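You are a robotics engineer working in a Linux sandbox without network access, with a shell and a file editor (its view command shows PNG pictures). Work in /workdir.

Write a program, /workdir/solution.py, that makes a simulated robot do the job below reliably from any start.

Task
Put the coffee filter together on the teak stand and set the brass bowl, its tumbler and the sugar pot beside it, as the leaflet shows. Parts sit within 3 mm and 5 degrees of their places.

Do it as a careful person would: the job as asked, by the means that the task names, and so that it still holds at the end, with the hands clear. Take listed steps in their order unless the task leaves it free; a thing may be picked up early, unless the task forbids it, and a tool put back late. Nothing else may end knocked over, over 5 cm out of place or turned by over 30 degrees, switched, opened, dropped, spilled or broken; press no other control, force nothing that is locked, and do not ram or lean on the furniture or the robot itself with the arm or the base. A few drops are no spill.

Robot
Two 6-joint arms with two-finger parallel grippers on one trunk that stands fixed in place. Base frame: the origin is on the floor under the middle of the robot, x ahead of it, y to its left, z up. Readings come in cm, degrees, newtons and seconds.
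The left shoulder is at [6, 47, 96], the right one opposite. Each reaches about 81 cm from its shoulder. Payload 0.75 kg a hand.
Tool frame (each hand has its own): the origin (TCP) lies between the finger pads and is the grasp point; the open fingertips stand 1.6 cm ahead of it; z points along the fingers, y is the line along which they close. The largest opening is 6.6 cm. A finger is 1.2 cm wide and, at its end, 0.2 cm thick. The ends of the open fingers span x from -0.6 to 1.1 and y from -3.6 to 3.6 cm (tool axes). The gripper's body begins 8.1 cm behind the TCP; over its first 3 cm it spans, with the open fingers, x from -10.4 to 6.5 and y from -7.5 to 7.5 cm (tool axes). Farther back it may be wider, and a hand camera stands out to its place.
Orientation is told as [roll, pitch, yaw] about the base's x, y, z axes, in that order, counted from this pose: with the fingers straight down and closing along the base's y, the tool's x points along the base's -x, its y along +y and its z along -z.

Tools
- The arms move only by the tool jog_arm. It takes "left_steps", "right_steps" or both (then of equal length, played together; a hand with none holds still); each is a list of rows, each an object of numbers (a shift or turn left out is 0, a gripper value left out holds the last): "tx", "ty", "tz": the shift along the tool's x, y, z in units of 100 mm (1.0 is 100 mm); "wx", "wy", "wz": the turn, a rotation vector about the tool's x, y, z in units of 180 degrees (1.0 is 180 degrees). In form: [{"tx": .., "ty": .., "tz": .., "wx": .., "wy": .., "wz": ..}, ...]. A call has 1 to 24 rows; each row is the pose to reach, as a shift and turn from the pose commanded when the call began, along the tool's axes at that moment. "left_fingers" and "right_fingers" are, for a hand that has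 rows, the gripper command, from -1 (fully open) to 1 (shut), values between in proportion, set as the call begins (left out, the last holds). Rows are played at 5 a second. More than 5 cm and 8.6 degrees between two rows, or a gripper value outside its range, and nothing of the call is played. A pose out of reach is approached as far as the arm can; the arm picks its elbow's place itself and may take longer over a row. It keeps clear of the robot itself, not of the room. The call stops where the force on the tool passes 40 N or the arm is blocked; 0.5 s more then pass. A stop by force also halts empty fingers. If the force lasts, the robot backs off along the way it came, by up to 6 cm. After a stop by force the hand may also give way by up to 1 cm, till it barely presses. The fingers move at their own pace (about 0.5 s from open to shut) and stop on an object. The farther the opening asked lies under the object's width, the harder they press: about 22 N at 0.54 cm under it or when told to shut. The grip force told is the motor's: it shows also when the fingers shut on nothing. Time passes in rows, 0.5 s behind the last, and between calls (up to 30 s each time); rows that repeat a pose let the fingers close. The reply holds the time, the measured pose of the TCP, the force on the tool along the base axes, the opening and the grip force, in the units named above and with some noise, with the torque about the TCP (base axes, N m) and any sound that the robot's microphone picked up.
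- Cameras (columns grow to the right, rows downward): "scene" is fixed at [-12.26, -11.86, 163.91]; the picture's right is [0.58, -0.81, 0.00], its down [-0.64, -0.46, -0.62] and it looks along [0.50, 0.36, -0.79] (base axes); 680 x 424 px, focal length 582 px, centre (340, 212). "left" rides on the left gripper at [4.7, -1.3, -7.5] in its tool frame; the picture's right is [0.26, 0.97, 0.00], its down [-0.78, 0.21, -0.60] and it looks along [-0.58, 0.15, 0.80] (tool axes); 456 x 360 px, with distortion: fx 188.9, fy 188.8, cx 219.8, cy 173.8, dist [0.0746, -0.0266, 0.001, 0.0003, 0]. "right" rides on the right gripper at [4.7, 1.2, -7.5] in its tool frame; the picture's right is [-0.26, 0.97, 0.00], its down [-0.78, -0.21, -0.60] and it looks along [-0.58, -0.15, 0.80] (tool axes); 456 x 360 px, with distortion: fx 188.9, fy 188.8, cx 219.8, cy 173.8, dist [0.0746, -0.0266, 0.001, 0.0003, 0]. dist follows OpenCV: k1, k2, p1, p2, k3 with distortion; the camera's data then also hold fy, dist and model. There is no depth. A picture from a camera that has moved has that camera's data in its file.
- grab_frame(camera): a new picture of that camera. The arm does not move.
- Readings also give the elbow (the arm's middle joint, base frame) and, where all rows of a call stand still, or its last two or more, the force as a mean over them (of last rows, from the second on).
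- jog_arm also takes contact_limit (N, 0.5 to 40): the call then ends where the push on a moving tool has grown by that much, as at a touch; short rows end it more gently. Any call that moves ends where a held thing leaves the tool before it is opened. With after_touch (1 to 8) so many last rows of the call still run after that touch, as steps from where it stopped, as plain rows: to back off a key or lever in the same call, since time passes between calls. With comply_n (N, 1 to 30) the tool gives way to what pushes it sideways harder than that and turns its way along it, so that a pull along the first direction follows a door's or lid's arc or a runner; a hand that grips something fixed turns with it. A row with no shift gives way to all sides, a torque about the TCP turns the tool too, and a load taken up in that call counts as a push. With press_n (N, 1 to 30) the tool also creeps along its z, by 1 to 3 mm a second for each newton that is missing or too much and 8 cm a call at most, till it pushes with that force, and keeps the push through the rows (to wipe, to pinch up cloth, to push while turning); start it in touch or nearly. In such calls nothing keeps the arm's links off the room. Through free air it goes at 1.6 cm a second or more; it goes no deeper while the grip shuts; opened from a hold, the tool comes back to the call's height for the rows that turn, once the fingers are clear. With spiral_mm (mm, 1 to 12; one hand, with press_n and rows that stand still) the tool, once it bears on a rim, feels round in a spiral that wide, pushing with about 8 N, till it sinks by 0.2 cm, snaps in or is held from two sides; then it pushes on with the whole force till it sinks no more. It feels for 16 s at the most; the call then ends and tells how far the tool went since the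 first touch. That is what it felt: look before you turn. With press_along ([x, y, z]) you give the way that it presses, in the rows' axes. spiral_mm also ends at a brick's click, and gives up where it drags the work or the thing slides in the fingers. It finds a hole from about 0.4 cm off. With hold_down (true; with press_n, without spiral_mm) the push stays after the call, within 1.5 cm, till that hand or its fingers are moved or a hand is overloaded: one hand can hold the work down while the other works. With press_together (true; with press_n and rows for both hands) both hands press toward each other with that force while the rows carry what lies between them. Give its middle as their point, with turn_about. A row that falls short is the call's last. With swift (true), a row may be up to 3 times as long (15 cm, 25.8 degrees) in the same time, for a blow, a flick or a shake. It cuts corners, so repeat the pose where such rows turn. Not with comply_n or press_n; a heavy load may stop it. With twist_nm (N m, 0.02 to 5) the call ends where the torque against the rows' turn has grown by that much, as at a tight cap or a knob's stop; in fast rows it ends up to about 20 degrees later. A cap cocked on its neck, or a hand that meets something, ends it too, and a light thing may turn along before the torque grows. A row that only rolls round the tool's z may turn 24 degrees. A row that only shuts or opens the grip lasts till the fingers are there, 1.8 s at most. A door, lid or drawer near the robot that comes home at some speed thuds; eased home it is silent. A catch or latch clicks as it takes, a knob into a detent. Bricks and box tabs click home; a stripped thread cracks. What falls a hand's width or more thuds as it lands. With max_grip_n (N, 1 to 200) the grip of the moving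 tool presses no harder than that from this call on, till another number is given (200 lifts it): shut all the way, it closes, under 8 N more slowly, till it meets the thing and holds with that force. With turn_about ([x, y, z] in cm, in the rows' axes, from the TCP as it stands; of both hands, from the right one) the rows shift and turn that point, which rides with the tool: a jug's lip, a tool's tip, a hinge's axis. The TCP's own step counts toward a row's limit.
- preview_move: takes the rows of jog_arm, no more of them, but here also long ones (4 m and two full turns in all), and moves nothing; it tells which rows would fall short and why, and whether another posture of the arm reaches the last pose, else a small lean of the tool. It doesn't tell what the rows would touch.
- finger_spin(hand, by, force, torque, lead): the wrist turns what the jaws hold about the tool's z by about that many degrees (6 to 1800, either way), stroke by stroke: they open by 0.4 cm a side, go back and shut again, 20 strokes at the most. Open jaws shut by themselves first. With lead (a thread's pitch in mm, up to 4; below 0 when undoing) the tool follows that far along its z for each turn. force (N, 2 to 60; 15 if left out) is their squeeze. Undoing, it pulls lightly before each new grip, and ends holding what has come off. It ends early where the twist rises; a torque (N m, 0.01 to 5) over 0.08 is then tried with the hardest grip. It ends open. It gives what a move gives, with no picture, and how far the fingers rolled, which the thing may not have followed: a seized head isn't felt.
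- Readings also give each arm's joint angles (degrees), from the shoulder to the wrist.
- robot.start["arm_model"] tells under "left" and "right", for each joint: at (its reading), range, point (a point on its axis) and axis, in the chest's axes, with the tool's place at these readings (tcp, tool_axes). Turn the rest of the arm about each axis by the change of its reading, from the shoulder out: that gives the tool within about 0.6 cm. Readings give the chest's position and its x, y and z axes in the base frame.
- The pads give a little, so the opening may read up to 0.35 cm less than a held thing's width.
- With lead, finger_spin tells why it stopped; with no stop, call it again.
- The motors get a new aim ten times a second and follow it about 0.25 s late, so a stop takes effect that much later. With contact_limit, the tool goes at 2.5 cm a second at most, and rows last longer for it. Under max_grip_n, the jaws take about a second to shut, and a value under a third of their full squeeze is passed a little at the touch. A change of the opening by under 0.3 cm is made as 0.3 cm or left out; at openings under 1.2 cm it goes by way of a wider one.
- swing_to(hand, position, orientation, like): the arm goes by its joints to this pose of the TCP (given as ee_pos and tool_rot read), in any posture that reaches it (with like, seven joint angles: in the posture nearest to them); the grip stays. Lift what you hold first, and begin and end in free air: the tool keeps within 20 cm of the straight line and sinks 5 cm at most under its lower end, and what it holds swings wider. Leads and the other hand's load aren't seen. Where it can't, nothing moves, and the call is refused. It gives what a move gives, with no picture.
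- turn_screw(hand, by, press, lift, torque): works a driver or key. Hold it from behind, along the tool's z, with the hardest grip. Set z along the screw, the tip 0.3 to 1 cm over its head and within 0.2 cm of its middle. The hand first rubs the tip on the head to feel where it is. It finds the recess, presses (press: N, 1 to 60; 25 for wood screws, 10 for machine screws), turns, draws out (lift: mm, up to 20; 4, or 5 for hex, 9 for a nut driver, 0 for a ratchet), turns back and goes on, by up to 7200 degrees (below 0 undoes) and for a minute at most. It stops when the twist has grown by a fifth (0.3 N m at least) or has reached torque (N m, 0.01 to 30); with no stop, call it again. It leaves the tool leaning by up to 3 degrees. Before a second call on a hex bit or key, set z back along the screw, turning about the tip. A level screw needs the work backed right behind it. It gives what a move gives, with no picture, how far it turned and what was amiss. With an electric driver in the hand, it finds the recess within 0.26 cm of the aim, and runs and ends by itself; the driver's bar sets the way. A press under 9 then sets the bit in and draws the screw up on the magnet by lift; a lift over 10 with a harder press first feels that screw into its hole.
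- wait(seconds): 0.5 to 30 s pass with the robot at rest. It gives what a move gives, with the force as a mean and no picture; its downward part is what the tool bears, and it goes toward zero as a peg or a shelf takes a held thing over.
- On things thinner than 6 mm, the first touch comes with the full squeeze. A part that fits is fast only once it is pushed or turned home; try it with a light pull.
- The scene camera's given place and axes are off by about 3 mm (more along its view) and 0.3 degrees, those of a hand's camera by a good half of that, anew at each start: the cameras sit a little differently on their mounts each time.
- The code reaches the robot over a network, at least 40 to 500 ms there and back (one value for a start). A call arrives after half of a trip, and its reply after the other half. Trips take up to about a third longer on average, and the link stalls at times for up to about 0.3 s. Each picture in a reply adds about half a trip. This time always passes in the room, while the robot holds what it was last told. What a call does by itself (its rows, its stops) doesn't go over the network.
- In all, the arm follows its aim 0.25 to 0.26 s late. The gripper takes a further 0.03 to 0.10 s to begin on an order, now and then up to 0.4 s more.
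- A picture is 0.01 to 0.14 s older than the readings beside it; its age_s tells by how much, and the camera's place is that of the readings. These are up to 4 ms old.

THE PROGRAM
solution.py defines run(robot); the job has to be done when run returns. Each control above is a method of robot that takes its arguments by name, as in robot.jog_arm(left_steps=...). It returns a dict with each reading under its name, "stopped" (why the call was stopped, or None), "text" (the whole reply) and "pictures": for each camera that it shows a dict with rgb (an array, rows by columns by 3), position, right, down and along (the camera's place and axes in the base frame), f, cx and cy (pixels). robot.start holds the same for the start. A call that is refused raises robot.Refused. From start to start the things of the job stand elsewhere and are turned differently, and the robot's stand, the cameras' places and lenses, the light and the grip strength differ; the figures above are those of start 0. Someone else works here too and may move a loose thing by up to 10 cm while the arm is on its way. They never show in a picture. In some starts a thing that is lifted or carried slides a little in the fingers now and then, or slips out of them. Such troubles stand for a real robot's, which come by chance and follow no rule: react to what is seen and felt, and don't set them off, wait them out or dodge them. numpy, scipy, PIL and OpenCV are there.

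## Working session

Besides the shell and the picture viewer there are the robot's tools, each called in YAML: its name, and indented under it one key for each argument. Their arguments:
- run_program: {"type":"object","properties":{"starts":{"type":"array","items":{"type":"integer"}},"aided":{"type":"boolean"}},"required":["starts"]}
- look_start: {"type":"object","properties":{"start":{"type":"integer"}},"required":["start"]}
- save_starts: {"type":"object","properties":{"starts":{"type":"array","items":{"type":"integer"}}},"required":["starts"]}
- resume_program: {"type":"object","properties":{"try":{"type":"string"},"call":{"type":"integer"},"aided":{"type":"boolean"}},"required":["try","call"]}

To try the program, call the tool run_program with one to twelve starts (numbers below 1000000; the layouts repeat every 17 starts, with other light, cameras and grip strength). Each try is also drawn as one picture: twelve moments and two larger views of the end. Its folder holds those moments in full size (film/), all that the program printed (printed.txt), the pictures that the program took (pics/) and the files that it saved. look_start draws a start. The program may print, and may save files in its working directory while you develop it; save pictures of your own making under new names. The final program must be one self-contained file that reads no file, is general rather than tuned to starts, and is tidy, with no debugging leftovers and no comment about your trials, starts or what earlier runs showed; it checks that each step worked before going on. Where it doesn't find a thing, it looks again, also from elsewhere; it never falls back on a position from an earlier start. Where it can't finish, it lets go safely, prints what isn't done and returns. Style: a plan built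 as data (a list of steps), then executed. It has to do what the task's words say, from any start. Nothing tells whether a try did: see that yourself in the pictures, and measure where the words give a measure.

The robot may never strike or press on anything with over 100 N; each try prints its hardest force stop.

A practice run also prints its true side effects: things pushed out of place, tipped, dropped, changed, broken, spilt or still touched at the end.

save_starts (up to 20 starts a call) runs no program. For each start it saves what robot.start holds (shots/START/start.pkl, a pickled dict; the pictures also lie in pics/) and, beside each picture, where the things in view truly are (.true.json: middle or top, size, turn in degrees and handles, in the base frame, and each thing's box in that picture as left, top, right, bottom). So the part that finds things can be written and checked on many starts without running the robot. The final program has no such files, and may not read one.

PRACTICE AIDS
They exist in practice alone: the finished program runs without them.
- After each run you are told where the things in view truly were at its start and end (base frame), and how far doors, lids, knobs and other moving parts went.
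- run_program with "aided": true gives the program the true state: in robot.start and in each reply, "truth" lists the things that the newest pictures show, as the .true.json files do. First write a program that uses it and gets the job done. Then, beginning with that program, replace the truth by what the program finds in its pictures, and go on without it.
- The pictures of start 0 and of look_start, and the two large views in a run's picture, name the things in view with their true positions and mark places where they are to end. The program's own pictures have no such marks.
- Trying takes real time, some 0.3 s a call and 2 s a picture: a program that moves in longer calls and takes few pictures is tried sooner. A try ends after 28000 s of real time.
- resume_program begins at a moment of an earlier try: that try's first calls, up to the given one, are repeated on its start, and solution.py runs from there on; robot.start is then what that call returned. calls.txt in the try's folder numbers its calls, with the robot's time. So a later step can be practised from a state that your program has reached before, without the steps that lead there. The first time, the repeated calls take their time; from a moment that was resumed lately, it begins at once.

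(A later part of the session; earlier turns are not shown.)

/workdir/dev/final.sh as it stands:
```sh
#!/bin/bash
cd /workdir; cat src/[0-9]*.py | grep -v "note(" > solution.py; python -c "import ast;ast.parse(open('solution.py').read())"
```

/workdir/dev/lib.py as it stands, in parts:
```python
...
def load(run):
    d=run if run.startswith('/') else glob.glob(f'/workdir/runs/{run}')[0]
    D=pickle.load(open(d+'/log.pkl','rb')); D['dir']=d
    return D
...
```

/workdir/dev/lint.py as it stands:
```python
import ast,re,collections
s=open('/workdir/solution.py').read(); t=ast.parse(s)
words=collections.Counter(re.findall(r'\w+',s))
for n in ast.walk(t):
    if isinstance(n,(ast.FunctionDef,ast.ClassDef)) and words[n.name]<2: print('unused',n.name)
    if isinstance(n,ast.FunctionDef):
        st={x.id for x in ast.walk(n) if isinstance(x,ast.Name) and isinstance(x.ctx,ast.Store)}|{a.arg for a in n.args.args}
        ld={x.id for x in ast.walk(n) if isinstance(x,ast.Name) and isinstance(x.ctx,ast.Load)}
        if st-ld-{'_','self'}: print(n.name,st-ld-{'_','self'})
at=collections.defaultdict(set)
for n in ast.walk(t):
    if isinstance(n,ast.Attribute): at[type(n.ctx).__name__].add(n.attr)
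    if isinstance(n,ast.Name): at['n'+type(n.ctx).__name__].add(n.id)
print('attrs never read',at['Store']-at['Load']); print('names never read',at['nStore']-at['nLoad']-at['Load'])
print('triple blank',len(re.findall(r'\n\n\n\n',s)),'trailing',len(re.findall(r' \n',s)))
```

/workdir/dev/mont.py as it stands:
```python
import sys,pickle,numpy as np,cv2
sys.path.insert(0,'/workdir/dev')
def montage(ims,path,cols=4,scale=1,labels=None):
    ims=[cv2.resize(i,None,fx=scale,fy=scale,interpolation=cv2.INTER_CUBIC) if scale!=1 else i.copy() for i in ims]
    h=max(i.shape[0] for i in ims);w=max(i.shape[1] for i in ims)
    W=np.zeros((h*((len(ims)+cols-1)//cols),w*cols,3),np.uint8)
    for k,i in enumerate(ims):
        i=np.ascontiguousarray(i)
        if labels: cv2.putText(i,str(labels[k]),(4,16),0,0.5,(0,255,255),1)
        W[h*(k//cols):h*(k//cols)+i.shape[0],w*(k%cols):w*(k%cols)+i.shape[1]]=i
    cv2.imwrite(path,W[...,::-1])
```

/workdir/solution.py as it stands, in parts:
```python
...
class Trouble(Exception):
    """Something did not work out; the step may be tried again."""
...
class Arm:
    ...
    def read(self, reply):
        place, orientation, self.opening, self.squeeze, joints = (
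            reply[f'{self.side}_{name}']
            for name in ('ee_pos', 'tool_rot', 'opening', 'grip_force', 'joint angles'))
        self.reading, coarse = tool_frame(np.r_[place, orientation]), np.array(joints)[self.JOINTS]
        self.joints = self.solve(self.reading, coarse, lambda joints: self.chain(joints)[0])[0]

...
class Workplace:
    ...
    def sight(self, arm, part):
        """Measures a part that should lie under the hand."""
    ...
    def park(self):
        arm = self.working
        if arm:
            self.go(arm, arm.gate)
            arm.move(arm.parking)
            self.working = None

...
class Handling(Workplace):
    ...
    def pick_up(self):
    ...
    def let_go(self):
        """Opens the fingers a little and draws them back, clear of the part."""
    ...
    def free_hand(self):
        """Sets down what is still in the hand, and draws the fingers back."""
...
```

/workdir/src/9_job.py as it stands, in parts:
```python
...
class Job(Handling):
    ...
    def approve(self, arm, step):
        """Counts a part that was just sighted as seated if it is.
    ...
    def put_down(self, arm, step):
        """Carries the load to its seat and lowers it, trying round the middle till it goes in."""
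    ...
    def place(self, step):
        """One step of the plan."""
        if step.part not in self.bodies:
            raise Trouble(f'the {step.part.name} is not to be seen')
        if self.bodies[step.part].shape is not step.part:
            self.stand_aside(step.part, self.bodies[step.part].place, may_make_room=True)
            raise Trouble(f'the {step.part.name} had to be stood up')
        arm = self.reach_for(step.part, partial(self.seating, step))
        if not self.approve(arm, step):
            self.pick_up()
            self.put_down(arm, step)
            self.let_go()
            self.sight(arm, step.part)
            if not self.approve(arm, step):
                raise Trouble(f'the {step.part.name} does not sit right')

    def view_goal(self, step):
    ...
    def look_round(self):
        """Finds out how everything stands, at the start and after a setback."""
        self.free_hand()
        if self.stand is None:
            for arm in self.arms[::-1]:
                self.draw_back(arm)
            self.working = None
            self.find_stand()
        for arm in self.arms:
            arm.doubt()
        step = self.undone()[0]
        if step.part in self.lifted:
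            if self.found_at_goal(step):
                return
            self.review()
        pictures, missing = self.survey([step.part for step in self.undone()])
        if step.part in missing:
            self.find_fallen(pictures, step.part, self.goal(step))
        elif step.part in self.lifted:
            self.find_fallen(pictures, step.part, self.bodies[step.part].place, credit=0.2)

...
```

run_program:
  starts: [226,231]
  aided: true

```text
start 226: the program ran to its end; ended at 861 s after 485 calls; force stops 0; side effects: none; picture: runs/036_start226/film.png
truly, at the start (base frame, cm): empty lower pot middle [48.9, 36.2, 79.0], turned -89.0 degrees; upper coffee pot middle [38.3, 35.9, 79.6], turned 3.0 degrees; coffee plunger middle [36.5, 26.5, 78.0], turned 169.0 degrees; filter lid middle [36.4, 18.7, 77.3], turned -93.0 degrees; brass bowl middle [50.0, -2.7, 78.0], turned -90.0 degrees; brass tumbler middle [36.7, 7.1, 79.7], turned -77.0 degrees; sugar pot middle [37.4, -2.6, 78.1], turned -17.0 degrees; cucumber round middle [40.8, -14.3, 77.5], turned 52.0 degrees; cucumber round middle [40.8, -21.8, 77.5], turned 115.0 degrees; tomato round middle [48.2, -18.0, 77.6], turned 134.0 degrees; tomato ketchup bottle flip lid middle [62.5, 20.0, 96.0], turned to -0.0 degrees (shut 0.0, open 150.0); dial middle [61.0, 33.0, 80.8], turned to 0.0 degrees (shut 0.0, open 355.0); pale wooden board middle [44.5, -25.5, 76.6], turned -90.0 degrees; tomato round middle [48.2, -25.5, 77.6], turned 6.0 degrees; cucumber round middle [40.8, -29.2, 77.5], turned -11.0 degrees; kitchen timer middle [61.0, 33.0, 77.7], turned 90.0 degrees
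truly, at the end (base frame, cm): empty lower pot middle [50.5, 26.9, 80.0], turned -122.0 degrees; upper coffee pot middle [50.5, 26.9, 85.6], turned -145.0 degrees; filter lid middle [50.5, 26.9, 89.6], turned -77.0 degrees; brass bowl middle [50.5, 17.2, 79.0], turned -32.0 degrees; brass tumbler middle [50.5, 17.1, 81.1], turned -101.0 degrees; sugar pot middle [50.5, 7.6, 79.1], turned -8.0 degrees; cucumber round middle [40.8, -36.8, 77.5], turned 139.0 degrees; cucumber round middle [40.8, -29.2, 77.5], turned -11.0 degrees; leaflet middle [44.4, 63.5, 89.3], turned -90.0 degrees; tomato round middle [48.2, -33.0, 77.6], turned -83.0 degrees; cucumber round middle [40.8, -21.8, 77.5], turned 115.0 degrees; pale wooden board middle [44.5, -25.5, 76.6], turned -90.0 degrees; tomato round middle [48.2, -25.5, 77.6], turned 6.0 degrees
truly, parts that move: tomato ketchup bottle flip lid turns from 0 (shut) to 150 (open) degrees: -0 at the start, -0 to -0 on the way, -0 at the end; dial turns from 0 (shut) to 355 (open) degrees: 0 at the start, 0 to 0 on the way, 0 at the end; lunch box lid turns from 0 (shut) to 105 (open) degrees: -0 at the start, -0 to -0 on the way, -0 at the end
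DROP 66 upper pot [-6.1 13.5 13.6] -> [-16.8  14.9   2.9] 91
Setback: the upper pot has slipped out
Setback: the upper pot had to be stood up
DROP 196 plunger [-10.4   8.6  18.1] -> [-10.3   8.1   2. ] 0
Setback: the plunger has slipped out
DROP 301 brass bowl [ 0.4 -9.8  4.6] -> [ 0.4 -9.8  3.8] 0
Setback: the brass bowl has slipped out
DROP 371 brass tumbler [-10.   -8.2  11.7] -> [ -8.3 -11.9   3.7] 0
Setback: the brass tumbler has slipped out
Setback: the brass tumbler is not where it was
Setback: the brass tumbler is not where it was
All parts are in their places.

start 231: the program ran to its end; ended at 787 s after 431 calls; force stops 0; side effects: none; picture: runs/036_start231/film.png
truly, at the start (base frame, cm): empty lower pot middle [50.9, 37.4, 79.0], turned -115.0 degrees; upper coffee pot middle [36.7, 35.3, 79.6], turned 149.0 degrees; coffee plunger middle [36.3, 25.8, 78.0], turned -97.0 degrees; filter lid middle [36.6, 17.7, 77.3], turned 92.0 degrees; brass bowl middle [50.0, -2.7, 78.0], turned -90.0 degrees; brass tumbler middle [36.3, 9.7, 79.7], turned -89.0 degrees; sugar pot middle [35.2, -1.0, 78.1], turned 73.0 degrees; cucumber round middle [40.8, -14.3, 77.5], turned 52.0 degrees; cucumber round middle [40.8, -21.8, 77.5], turned 115.0 degrees; tomato round middle [48.2, -18.0, 77.6], turned 134.0 degrees; tomato ketchup bottle flip lid middle [62.5, 20.0, 96.0], turned to -0.0 degrees (shut 0.0, open 150.0); pale wooden board middle [44.5, -25.5, 76.6], turned -90.0 degrees; tomato round middle [48.2, -25.5, 77.6], turned 6.0 degrees; teak coffee stand middle [50.5, 17.3, 76.9], turned -90.0 degrees; small steel dip bowl middle [61.2, 0.0, 77.8], turned 90.0 degrees; cucumber round middle [40.8, -29.2, 77.5], turned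 -11.0 degrees
truly, at the end (base frame, cm): empty lower pot middle [50.5, 26.9, 80.0], turned -150.0 degrees; upper coffee pot middle [50.4, 26.9, 85.6], turned 104.0 degrees; filter lid middle [50.4, 26.9, 89.6], turned 77.0 degrees; brass bowl middle [50.5, 17.2, 79.0], turned -24.0 degrees; brass tumbler middle [50.4, 17.4, 81.1], turned -125.0 degrees; sugar pot middle [50.5, 7.8, 79.1], turned 70.0 degrees; tomato ketchup bottle flip lid middle [62.5, 20.0, 96.0], turned to -0.0 degrees (shut 0.0, open 150.0); tomato ketchup bottle middle [62.5, 20.0, 85.8], turned 82.0 degrees; dial middle [61.0, 33.0, 80.8], turned to 0.0 degrees (shut 0.0, open 355.0); kitchen timer middle [61.0, 33.0, 77.7], turned 90.0 degrees; teak coffee stand middle [50.5, 17.3, 76.9], turned -90.0 degrees; lunch box lid middle [77.0, 37.3, 82.7], turned to -0.0 degrees (shut 0.0, open 105.0); tiny steel salt bowl middle [64.8, 10.5, 77.4], turned 90.0 degrees; lunch box middle [77.0, 37.0, 78.2], turned 178.0 degrees; cucumber round middle [40.8, -36.8, 77.5], turned 139.0 degrees; small steel dip bowl middle [61.2, 0.0, 77.8], turned 90.0 degrees
truly, parts that move: tomato ketchup bottle flip lid turns from 0 (shut) to 150 (open) degrees: -0 at the start, -0 to -0 on the way, -0 at the end; dial turns from 0 (shut) to 355 (open) degrees: 0 at the start, 0 to 0 on the way, 0 at the end; lunch box lid turns from 0 (shut) to 105 (open) degrees: -0 at the start, -0 to -0 on the way, -0 at the end
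DROP 104 plunger [-13.5   9.   18. ] -> [-13.2   8.1   2. ] 0
Setback: the plunger has slipped out
DROP 176 lid [-13.6   0.4   5. ] -> [-13.6   0.4   1.3] 0
Setback: the lid has slipped out
DROP 250 brass bowl [ 0.2 -4.1  4.5] -> [ 0.2 -4.1  3.8] 0
Setback: the brass bowl has slipped out
Setback: the brass tumbler is not where it was
DROP 368 sugar pot [ -1.2 -10.3   5.2] -> [-0.3 -9.7  3.6] 15
Setback: the sugar pot has slipped out
Setback: the sugar pot does not sit right
The hand could not be drawn clear: the left arm does not reach
All parts are in their places.
```

```bash
cd /workdir; tail -25 runs/036_start231/notes.txt | cut -c1-170; tail -8 runs/036_start231/calls.txt | cut -c1-250; ls runs/036_start231; cat dev/rp.py; cat dev/logger.py; grep -l "does not reach" runs/*/printed.txt
```

```text
355 sight sugar pot 0.5848271 [35.06 -1.08 76.02] 0.0 0.47
357 sight sugar pot 0.539725 [35.05 -1.12 76.03] 0.0 0.04
363 load sugar 0.54/95 teak  0.46/82 [35.12 -1.   77.75] 0.9 [1.19 0.03 2.71] 5.08
369 SETBACK the sugar pot has slipped out
373 inspect sugar pot False 1.0507325
391 survey 4 []
391   fallen? [50.    7.33 77.8 ] 0.69 t15 h14 | 0.68 t15 h15 | 0.67 t16 h20 | 0.66 t16 h21
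391 grasp sugar pot 1.65 left 2.8 [ 50.05   7.6   80.35   0.62 -14.89  16.49]
393 sight sugar pot 0.56332374 [49.31  6.95 77.64] 14.27 0.45
396 sight sugar pot 0.53408957 [49.39  6.98 77.53] 14.19 0.14
396    off [0.31 0.1  0.4 ] [0.31 0.1  0.4 ] 14.19
402 load sugar 0.53/97 teak  0.51/73 [49.16  7.11 79.43] 16.64 [1.6  0.03 2.22] 5.08
407 load sugar 0.52/97 teak  0.62/84 [50.23  7.68 78.8 ] 1.29 [1.56 0.07 2.31] 5.08
409 load sugar 0.56/97 teak  0.59/75 [50.21  7.49 78.07] 0.15 [1.57 0.07 2.3 ] 5.08
415 load sugar 0.41/97 teak  0.56/72 [50.26  7.58 76.96] 0.95 [1.6  0.09 2.27] 5.08
415 seat [0. 0. 0.]
415    off [ 0.    0.08 -0.04] [ 0.    0.08 -0.04] 0.95
418 sight sugar pot 0.5401552 [50.97  8.07 76.52] 2.95 0.97
418    off [-0.13  0.18 -0.49] [-0.13  0.18 -0.49] 2.95
418 SETBACK the sugar pot does not sit right
420 inspect sugar pot True 1.1517254
420 grasp sugar pot 3.09 left 2.8 [ 50.33   7.47  79.7   -0.95 -11.52 -49.78]
422 sight sugar pot 0.55332863 [50.42  7.46 76.16] 1.38 0.87
424 sight sugar pot 0.56644815 [50.46  7.48 76.77] 1.66 0.61
424    off [-0.03  0.08 -0.23] [-0.03  0.08 -0.23] 1.66
424 772.9 s grab_frame
425 778.6 s jog_arm
426 778.8 s grab_frame
427 782.0 s jog_arm
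428 782.1 s grab_frame
429 785.0 s jog_arm
430 785.2 s grab_frame
431 787.0 s jog_arm
calls.txt
film
film.png
log.pkl
notes.txt
pics
printed.txt
solution.py
"""python rp.py RUN [-o] [-n] [call[:x0,y0,x1,y1] ...]: replays a run (its own code with -o), prints notes with call numbers (-n), overlays of the measure() at those calls"""
import sys
from lib import *
import lib
args=[a for a in sys.argv[1:] if a[0]!='-']
R=Replay(args[0]); want={int(a.split(':')[0]):a.partition(':')[2] for a in args[1:]}
if '-o' in sys.argv:
    ns={'__name__':'x'}; exec(open(R.D['dir']+'/solution.py').read().split('import pickle as _pk')[0],ns)
    _s=ns['EdgeFit'].solve
    def keep(self,values,cov,*a):
        out=_s(self,values,cov,*a); self.v0,self.c0,self.out=values,cov,out; return out
    ns['EdgeFit'].solve=keep
else: ns=vars(lib)
def note(*items):
    if '-n' in sys.argv: print(R.i,*(np.round(i,2) if isinstance(i,(float,np.ndarray)) else i for i in items))
ns['note']=note
W=ns['Workplace']; _m=W.measure; ims=[]; labels=[]
def measure(self,arm,picture,*a,**k):
    shift=self.shift_stand; pend=[]
    keep=[(b,b.pose) for b in (arm.held,self.stand,*self.bodies.values()) if b]
    fits=_m(self,arm,picture,*a,**k)
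    if R.i in want:
        now=[(b,b.pose) for b,_ in keep]
        for b,p in keep: b.pose=p
        im=overlay(fits,3)
        for b,p in now: b.pose=p
        if want[R.i]:
            x0,y0,x1,y1=(3*int(v) for v in want[R.i].split(',')); im=im[y0:y1,x0:x1]
        s=min(684/im.shape[1],540/im.shape[0]); im=cv2.resize(im,None,fx=s,fy=s,interpolation=cv2.INTER_AREA)
        o=np.zeros((540,684,3),'uint8'); o[:im.shape[0],:im.shape[1]]=im; ims.append(o); labels.append(str(R.i))
        t=R.D['calls'][R.i-1][2].get('truth')
        if t and '-t' in sys.argv: print({k:(v['centre'],v['tilt']) for k,v in things(t).items() if k in NAMES.values() or 'stand' in k})
    if want and R.i>=max(want): raise End('done')
    return fits
W.measure=measure
try: ns['run'](R)
except End as e: print(e)
if ims: montage(ims,'/workdir/pics/rp.png',cols=min(2,len(ims)),labels=labels)

import pickle as _pk, traceback as _tb
class _Log:
    def __init__(s, robot):
        s._r=robot; s.start=robot.start; s.Refused=robot.Refused; s.calls=[]
    def __getattr__(s, name):
        def call(**kw):
            try: r=getattr(s._r,name)(**kw)
            except s.Refused as e:
                s.calls.append((name,kw,{'refused':str(e)})); raise
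            k=dict(r); k['pictures']={c:{a:b for a,b in p.items() if a!='rgb'} for c,p in r.get('pictures',{}).items()}
            s.calls.append((name,kw,k)); return r
        return call
_run=run
def told(fits): return ' '.join(f'{shape.name[:5]} {fit.match:.2f}/{fit.count}' for shape, fit in fits.items())
_notes=[]; _LOG=[]
def note(*items): _notes.append(f'{len(_LOG[0].calls)} '+' '.join(str(np.round(i,2) if isinstance(i,(float,np.ndarray)) else i) for i in items))
np.set_printoptions(suppress=True,linewidth=200)
def run(robot):
    log=_Log(robot); _LOG.append(log)
    try: _run(log)
    except Exception: print(_tb.format_exc())
    finally: open('notes.txt','w').write('\n'.join(_notes)); _pk.dump(dict(start=robot.start,calls=log.calls),open('log.pkl','wb'))
runs/010_start0/printed.txt
runs/011_start11/printed.txt
runs/024_start6/printed.txt
runs/024_start8/printed.txt
runs/025_start6/printed.txt
runs/025_start8/printed.txt
runs/026_start4/printed.txt
runs/026_start9/printed.txt
runs/027_start8/printed.txt
runs/035_start231/printed.txt
runs/036_start231/printed.txt
```

View /workdir/runs/036_start231/film.png

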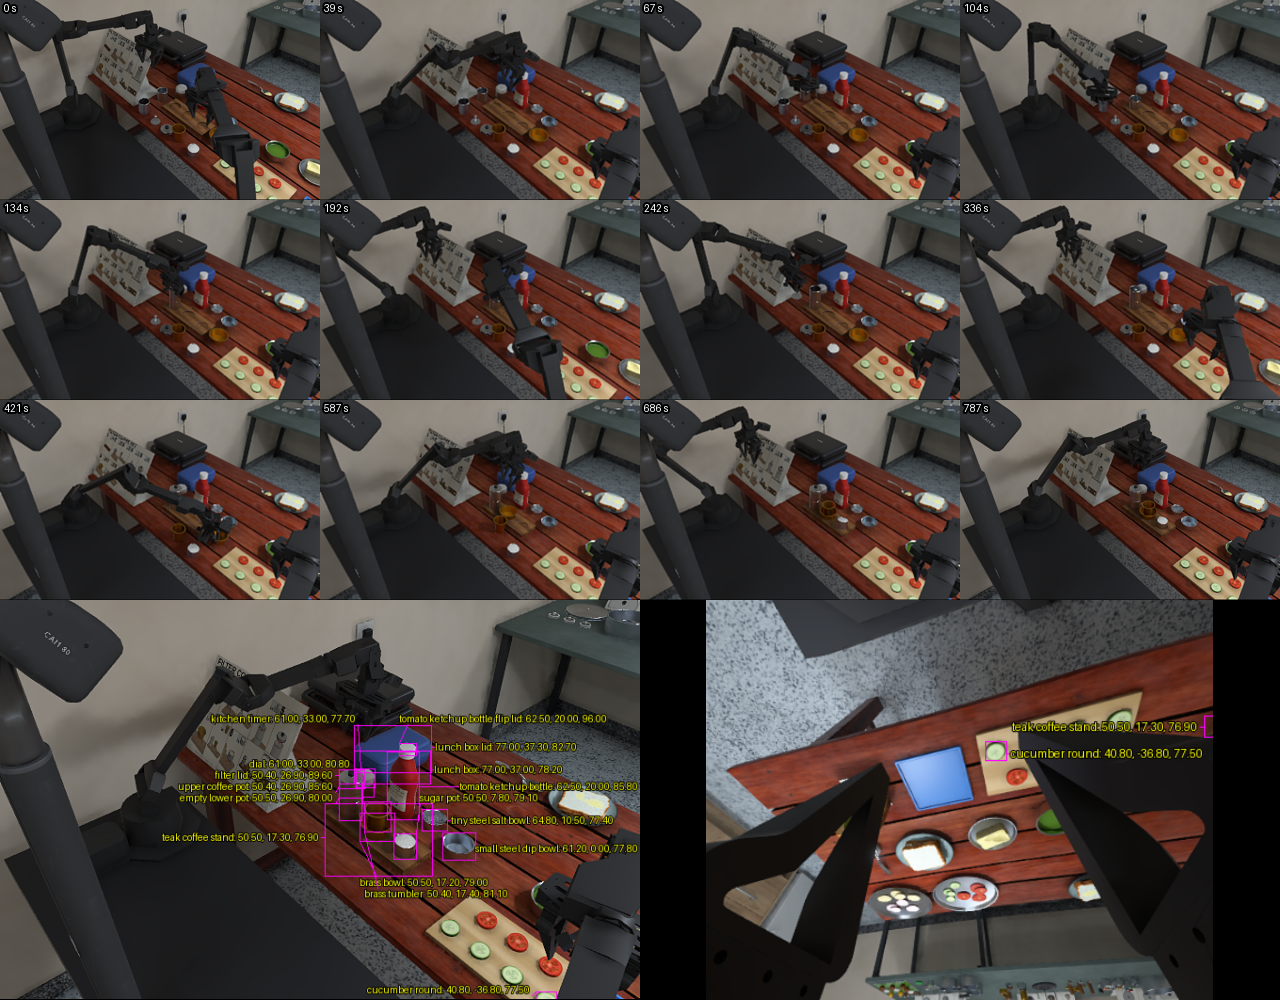

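```bash
cd /workdir; export OMP_NUM_THREADS=1 OPENBLAS_NUM_THREADS=1; cat dev/lib.py | head -70; python - <<'E'
import pickle
D=pickle.load(open('runs/036_start231/log.pkl','rb'))
for i,(n,k,r) in enumerate(D['calls'][-9:]):
    print(n,{a:(len(b) if isinstance(b,list) else b) for a,b in k.items()},r.get('left_ee_pos'),r.get('left_tool_rot'),r.get('left_joint angles'),r.get('stopped'))
print(D['start']['arm_model']['left']['range'])
E
```

```text
import glob,pickle,sys,json
sys.path.insert(0,'/workdir/dev')
from mont import montage
for f in sorted(glob.glob('/workdir/src/[0-9]*.py')): exec(compile(open(f).read(),f,'exec'))
note=lambda *a:None; told=lambda f:''
PARTS=[st.part for st in PLAN]
NAMES=dict(zip(PARTS,['empty lower pot','upper coffee pot','coffee plunger','filter lid','brass bowl','brass tumbler','sugar pot']))
np.set_printoptions(precision=2,suppress=True,linewidth=200)
_solve=EdgeFit.solve
def _keep(self,values,cov,*a):
    out=_solve(self,values,cov,*a); self.v0,self.c0,self.out=values,cov,out; return out
EdgeFit.solve=_keep
def overlay(fits,s=2,gamma=.7):
    fits=list(fits.values()) if isinstance(fits,dict) else [fits]; p=fits[0].picture
    im=cv2.resize(((p.rgb/255.)**gamma*255*(0.6+0.4*p.clear.min(-1)[...,None])).astype('uint8'),None,fx=s,fy=s,interpolation=cv2.INTER_CUBIC)
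    for fit in fits:
        root=np.zeros((len(fit.v0),1)); fit.linearise(fit.out[0],root)
        if not len(fit.at): continue
        fit.refine(1.5,np.zeros(1))
        for u,k in zip(fit.at,fit.support):
            cv2.circle(im,tuple(((u+0.5)*s-0.5).round().astype(int)),1,(0,255,0) if k>0 else (255,0,255),-1)
    return im
def things(t):
    t=t['things'] if isinstance(t,dict) else t
    return {x['name']:x for x in t}
def load(run):
    d=run if run.startswith('/') else glob.glob(f'/workdir/runs/{run}')[0]
    D=pickle.load(open(d+'/log.pkl','rb')); D['dir']=d
    return D
def pic_data(D,i):
    name,kw,r=D['calls'][i]; c=kw['camera']; p=dict(r['pictures'][c]); k=sum(x[0]=='grab_frame' for x in D['calls'][:i]); p['rgb']=cv2.imread(sorted(glob.glob(D['dir']+'/pics/*.png'),key=lambda f:int(f.split('/')[-1].split('_')[0]))[3+k])[...,::-1].copy(); return p
class End(BaseException): pass
class Replay:
    class Refused(Exception): pass
    def __init__(s,run): s.D=load(run); s.start=s.D['start']; s.i=0
    def __getattr__(s,name):
        def call(**kw):
            if s.i>=len(s.D['calls']): raise End('log ends')
            n,k,r=s.D['calls'][s.i]
            if n!=name: raise End(f'diverged at {s.i}: {n} vs {name}')
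            r=dict(r)
            if n=='grab_frame': r['pictures']={k['camera']:pic_data(s.D,s.i)}
            s.i+=1
            if 'refused' in r: raise s.Refused(r['refused'])
            return r
        return call
jog_arm {'left_steps': 6} [50.81, 7.34, 82.85] [0.3, -15.6, -50.4] [40.8, 47.6, 0.0, 61.4, 2.8, 55.7, -10.9] None
grab_frame {'camera': 'left'} None None None None
jog_arm {'left_steps': 23, 'left_fingers': -1.0} [45.72, 8.7, 101.13] [-0.5, -12.1, 0.2] [47.0, 35.9, 0.0, 46.8, -8.5, 88.8, 46.7] None
grab_frame {'camera': 'left'} None None None None
jog_arm {'left_steps': 10, 'left_fingers': -1.0} [50.04, 18.21, 101.15] [0.4, -2.1, 0.4] [33.8, 35.8, 0.0, 46.0, -1.5, 96.7, 33.9] None
grab_frame {'camera': 'left'} None None None None
jog_arm {'left_steps': 9, 'left_fingers': -1.0} [52.91, 28.03, 101.11] [0.5, 7.8, 0.6] [21.1, 39.7, 0.0, 39.5, 2.5, 108.3, 22.2] None
grab_frame {'camera': 'left'} None None None None
jog_arm {'left_steps': 4, 'left_fingers': -0.9969696969696971} [52.9, 28.03, 101.12] [0.5, 7.8, 0.6] [21.1, 39.6, 0.0, 39.6, 2.5, 108.3, 22.2] None
[[-175.0, 175.0], [-104.0, 70.0], [0.0, 0.0], [2.0, 178.0], [-175.0, 175.0], [-105.0, 126.0], [-175.0, 175.0]]
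```

```bash
cd /workdir; export OMP_NUM_THREADS=1 OPENBLAS_NUM_THREADS=1; python - <<'E'
def sub(f,a,b):
    s=open(f).read(); assert s.count(a)==1,(f,a); open(f,'w').write(s.replace(a,b))
sub('src/9_job.py',"""        if not self.approve(arm, step):
            self.pick_up()
            self.put_down(arm, step)
            self.let_go()
            self.sight(arm, step.part)
            if not self.approve(arm, step):
                raise Trouble(f'the {step.part.name} does not sit right')
""","""        if self.approve(arm, step):
            self.grasp = None
            return
        self.pick_up()
        self.put_down(arm, step)
        self.let_go()
        self.sight(arm, step.part)
        if not self.approve(arm, step):
            raise Trouble(f'the {step.part.name} does not sit right')
""")
sub('src/9_job.py',"""        try:
            self.free_hand()
            self.park()
        except (Trouble, self.robot.Refused) as trouble:
            print(f'The hand could not be drawn clear: {trouble}')
""","""        for withdraw in (self.free_hand, self.park):
            try:
                withdraw()
            except (Trouble, self.robot.Refused) as trouble:
                print(f'Trouble in drawing the hand clear: {trouble}')
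""")
E
dev/final.sh; python dev/lint.py | tail -4; awk 'length>100' solution.py | wc -l; rm -rf dev/src_v8; cp -r src dev/src_v8; cp solution.py dev/final_v8.py; head -60 solution.py; grep -n -i -E "note|trial|debug|start [0-9]|run [0-9]|open\(|pickle" solution.py
```

```text
edges {'held', 'eye'}
attrs never read set()
names never read {'_'}
triple blank 0 trailing 0
0
"""Put the coffee filter together on its stand and set bowl, tumbler and sugar pot beside it.

The stand is the reference for everything: each picture of it tells where the camera, and so
the soft arm, truly is.  Parts are found by colour and outline, measured by fitting their edges,
measured again in the hand, and lowered into their seats in small corrected moves.
Lengths are in cm, angles in degrees, places in the base frame.
"""
import copy
import itertools
import operator
from collections import Counter, namedtuple
from contextlib import suppress
from functools import partial

import cv2
import numpy as np
from scipy.linalg import block_diag
from scipy.ndimage import gaussian_filter1d
from scipy.spatial.transform import Rotation

TABLE = 76.0
WIDE_OPEN = 6.6
HOVER = 5.5
HEADROOM = 1.2
FINGERTIP = 1.6
UP = np.array([0.0, 0.0, 1.0])
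FINGERS_DOWN = np.diag([-1.0, 1.0, -1.0])


class Trouble(Exception):
    """Something did not work out; the step may be tried again."""


# ---------------------------------------------------------------------------------- geometry

def turn(degrees):
    """Rotation matrices of rotation vectors."""
    flat = Rotation.from_rotvec(np.radians(degrees).reshape(-1, 3))
    return flat.as_matrix().reshape(np.shape(degrees) + (3,))


def angles(rotation):
    """Rotation vectors of rotation matrices."""
    flat = Rotation.from_matrix(rotation.reshape(-1, 3, 3))
    return np.degrees(flat.as_rotvec()).reshape(rotation.shape[:-1])


def frame(place, rotation=np.eye(3)):
    matrix = np.zeros(np.broadcast_shapes(np.shape(place)[:-1], rotation.shape[:-2]) + (4, 4))
    matrix[..., :3, :3], matrix[..., :3, 3], matrix[..., 3, 3] = rotation, place, 1
    return matrix


def nudge(step):
    """The frame of a shift and a rotation vector."""
    return frame(step[..., :3], turn(step[..., 3:6]))


def step_of(matrix):
    return np.concatenate([matrix[..., :3, 3], angles(matrix[..., :3, :3])], -1)
511:            trials = random.multivariate_normal(mean, cloud, 2000)
512:            columns = np.clip(((trials @ slopes.T - offsets[0]) * 2).round(), 0, len(offsets) - 1)
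514:            costs = 0.3 * (length(start + trials @ axes) / max(scale, 1)) ** 2
515:            best = trials[np.argsort(costs - scores)[:60]]
830:            trials = np.vstack([errors, errors + 1e-3 * np.eye(30)])
831:            misses = step_of(inverse(camera) @ self.camera(trials))
1552:    TRIALS = [(np.zeros(3), 0.16), *((trial, 0.25) for trial in (0 * UP, *ring(0.15, 0, 4)[:-1]))]
1623:        for trial, tolerance in self.TRIALS:
1624:            aim = trial * bool(step.depth) - drift
```

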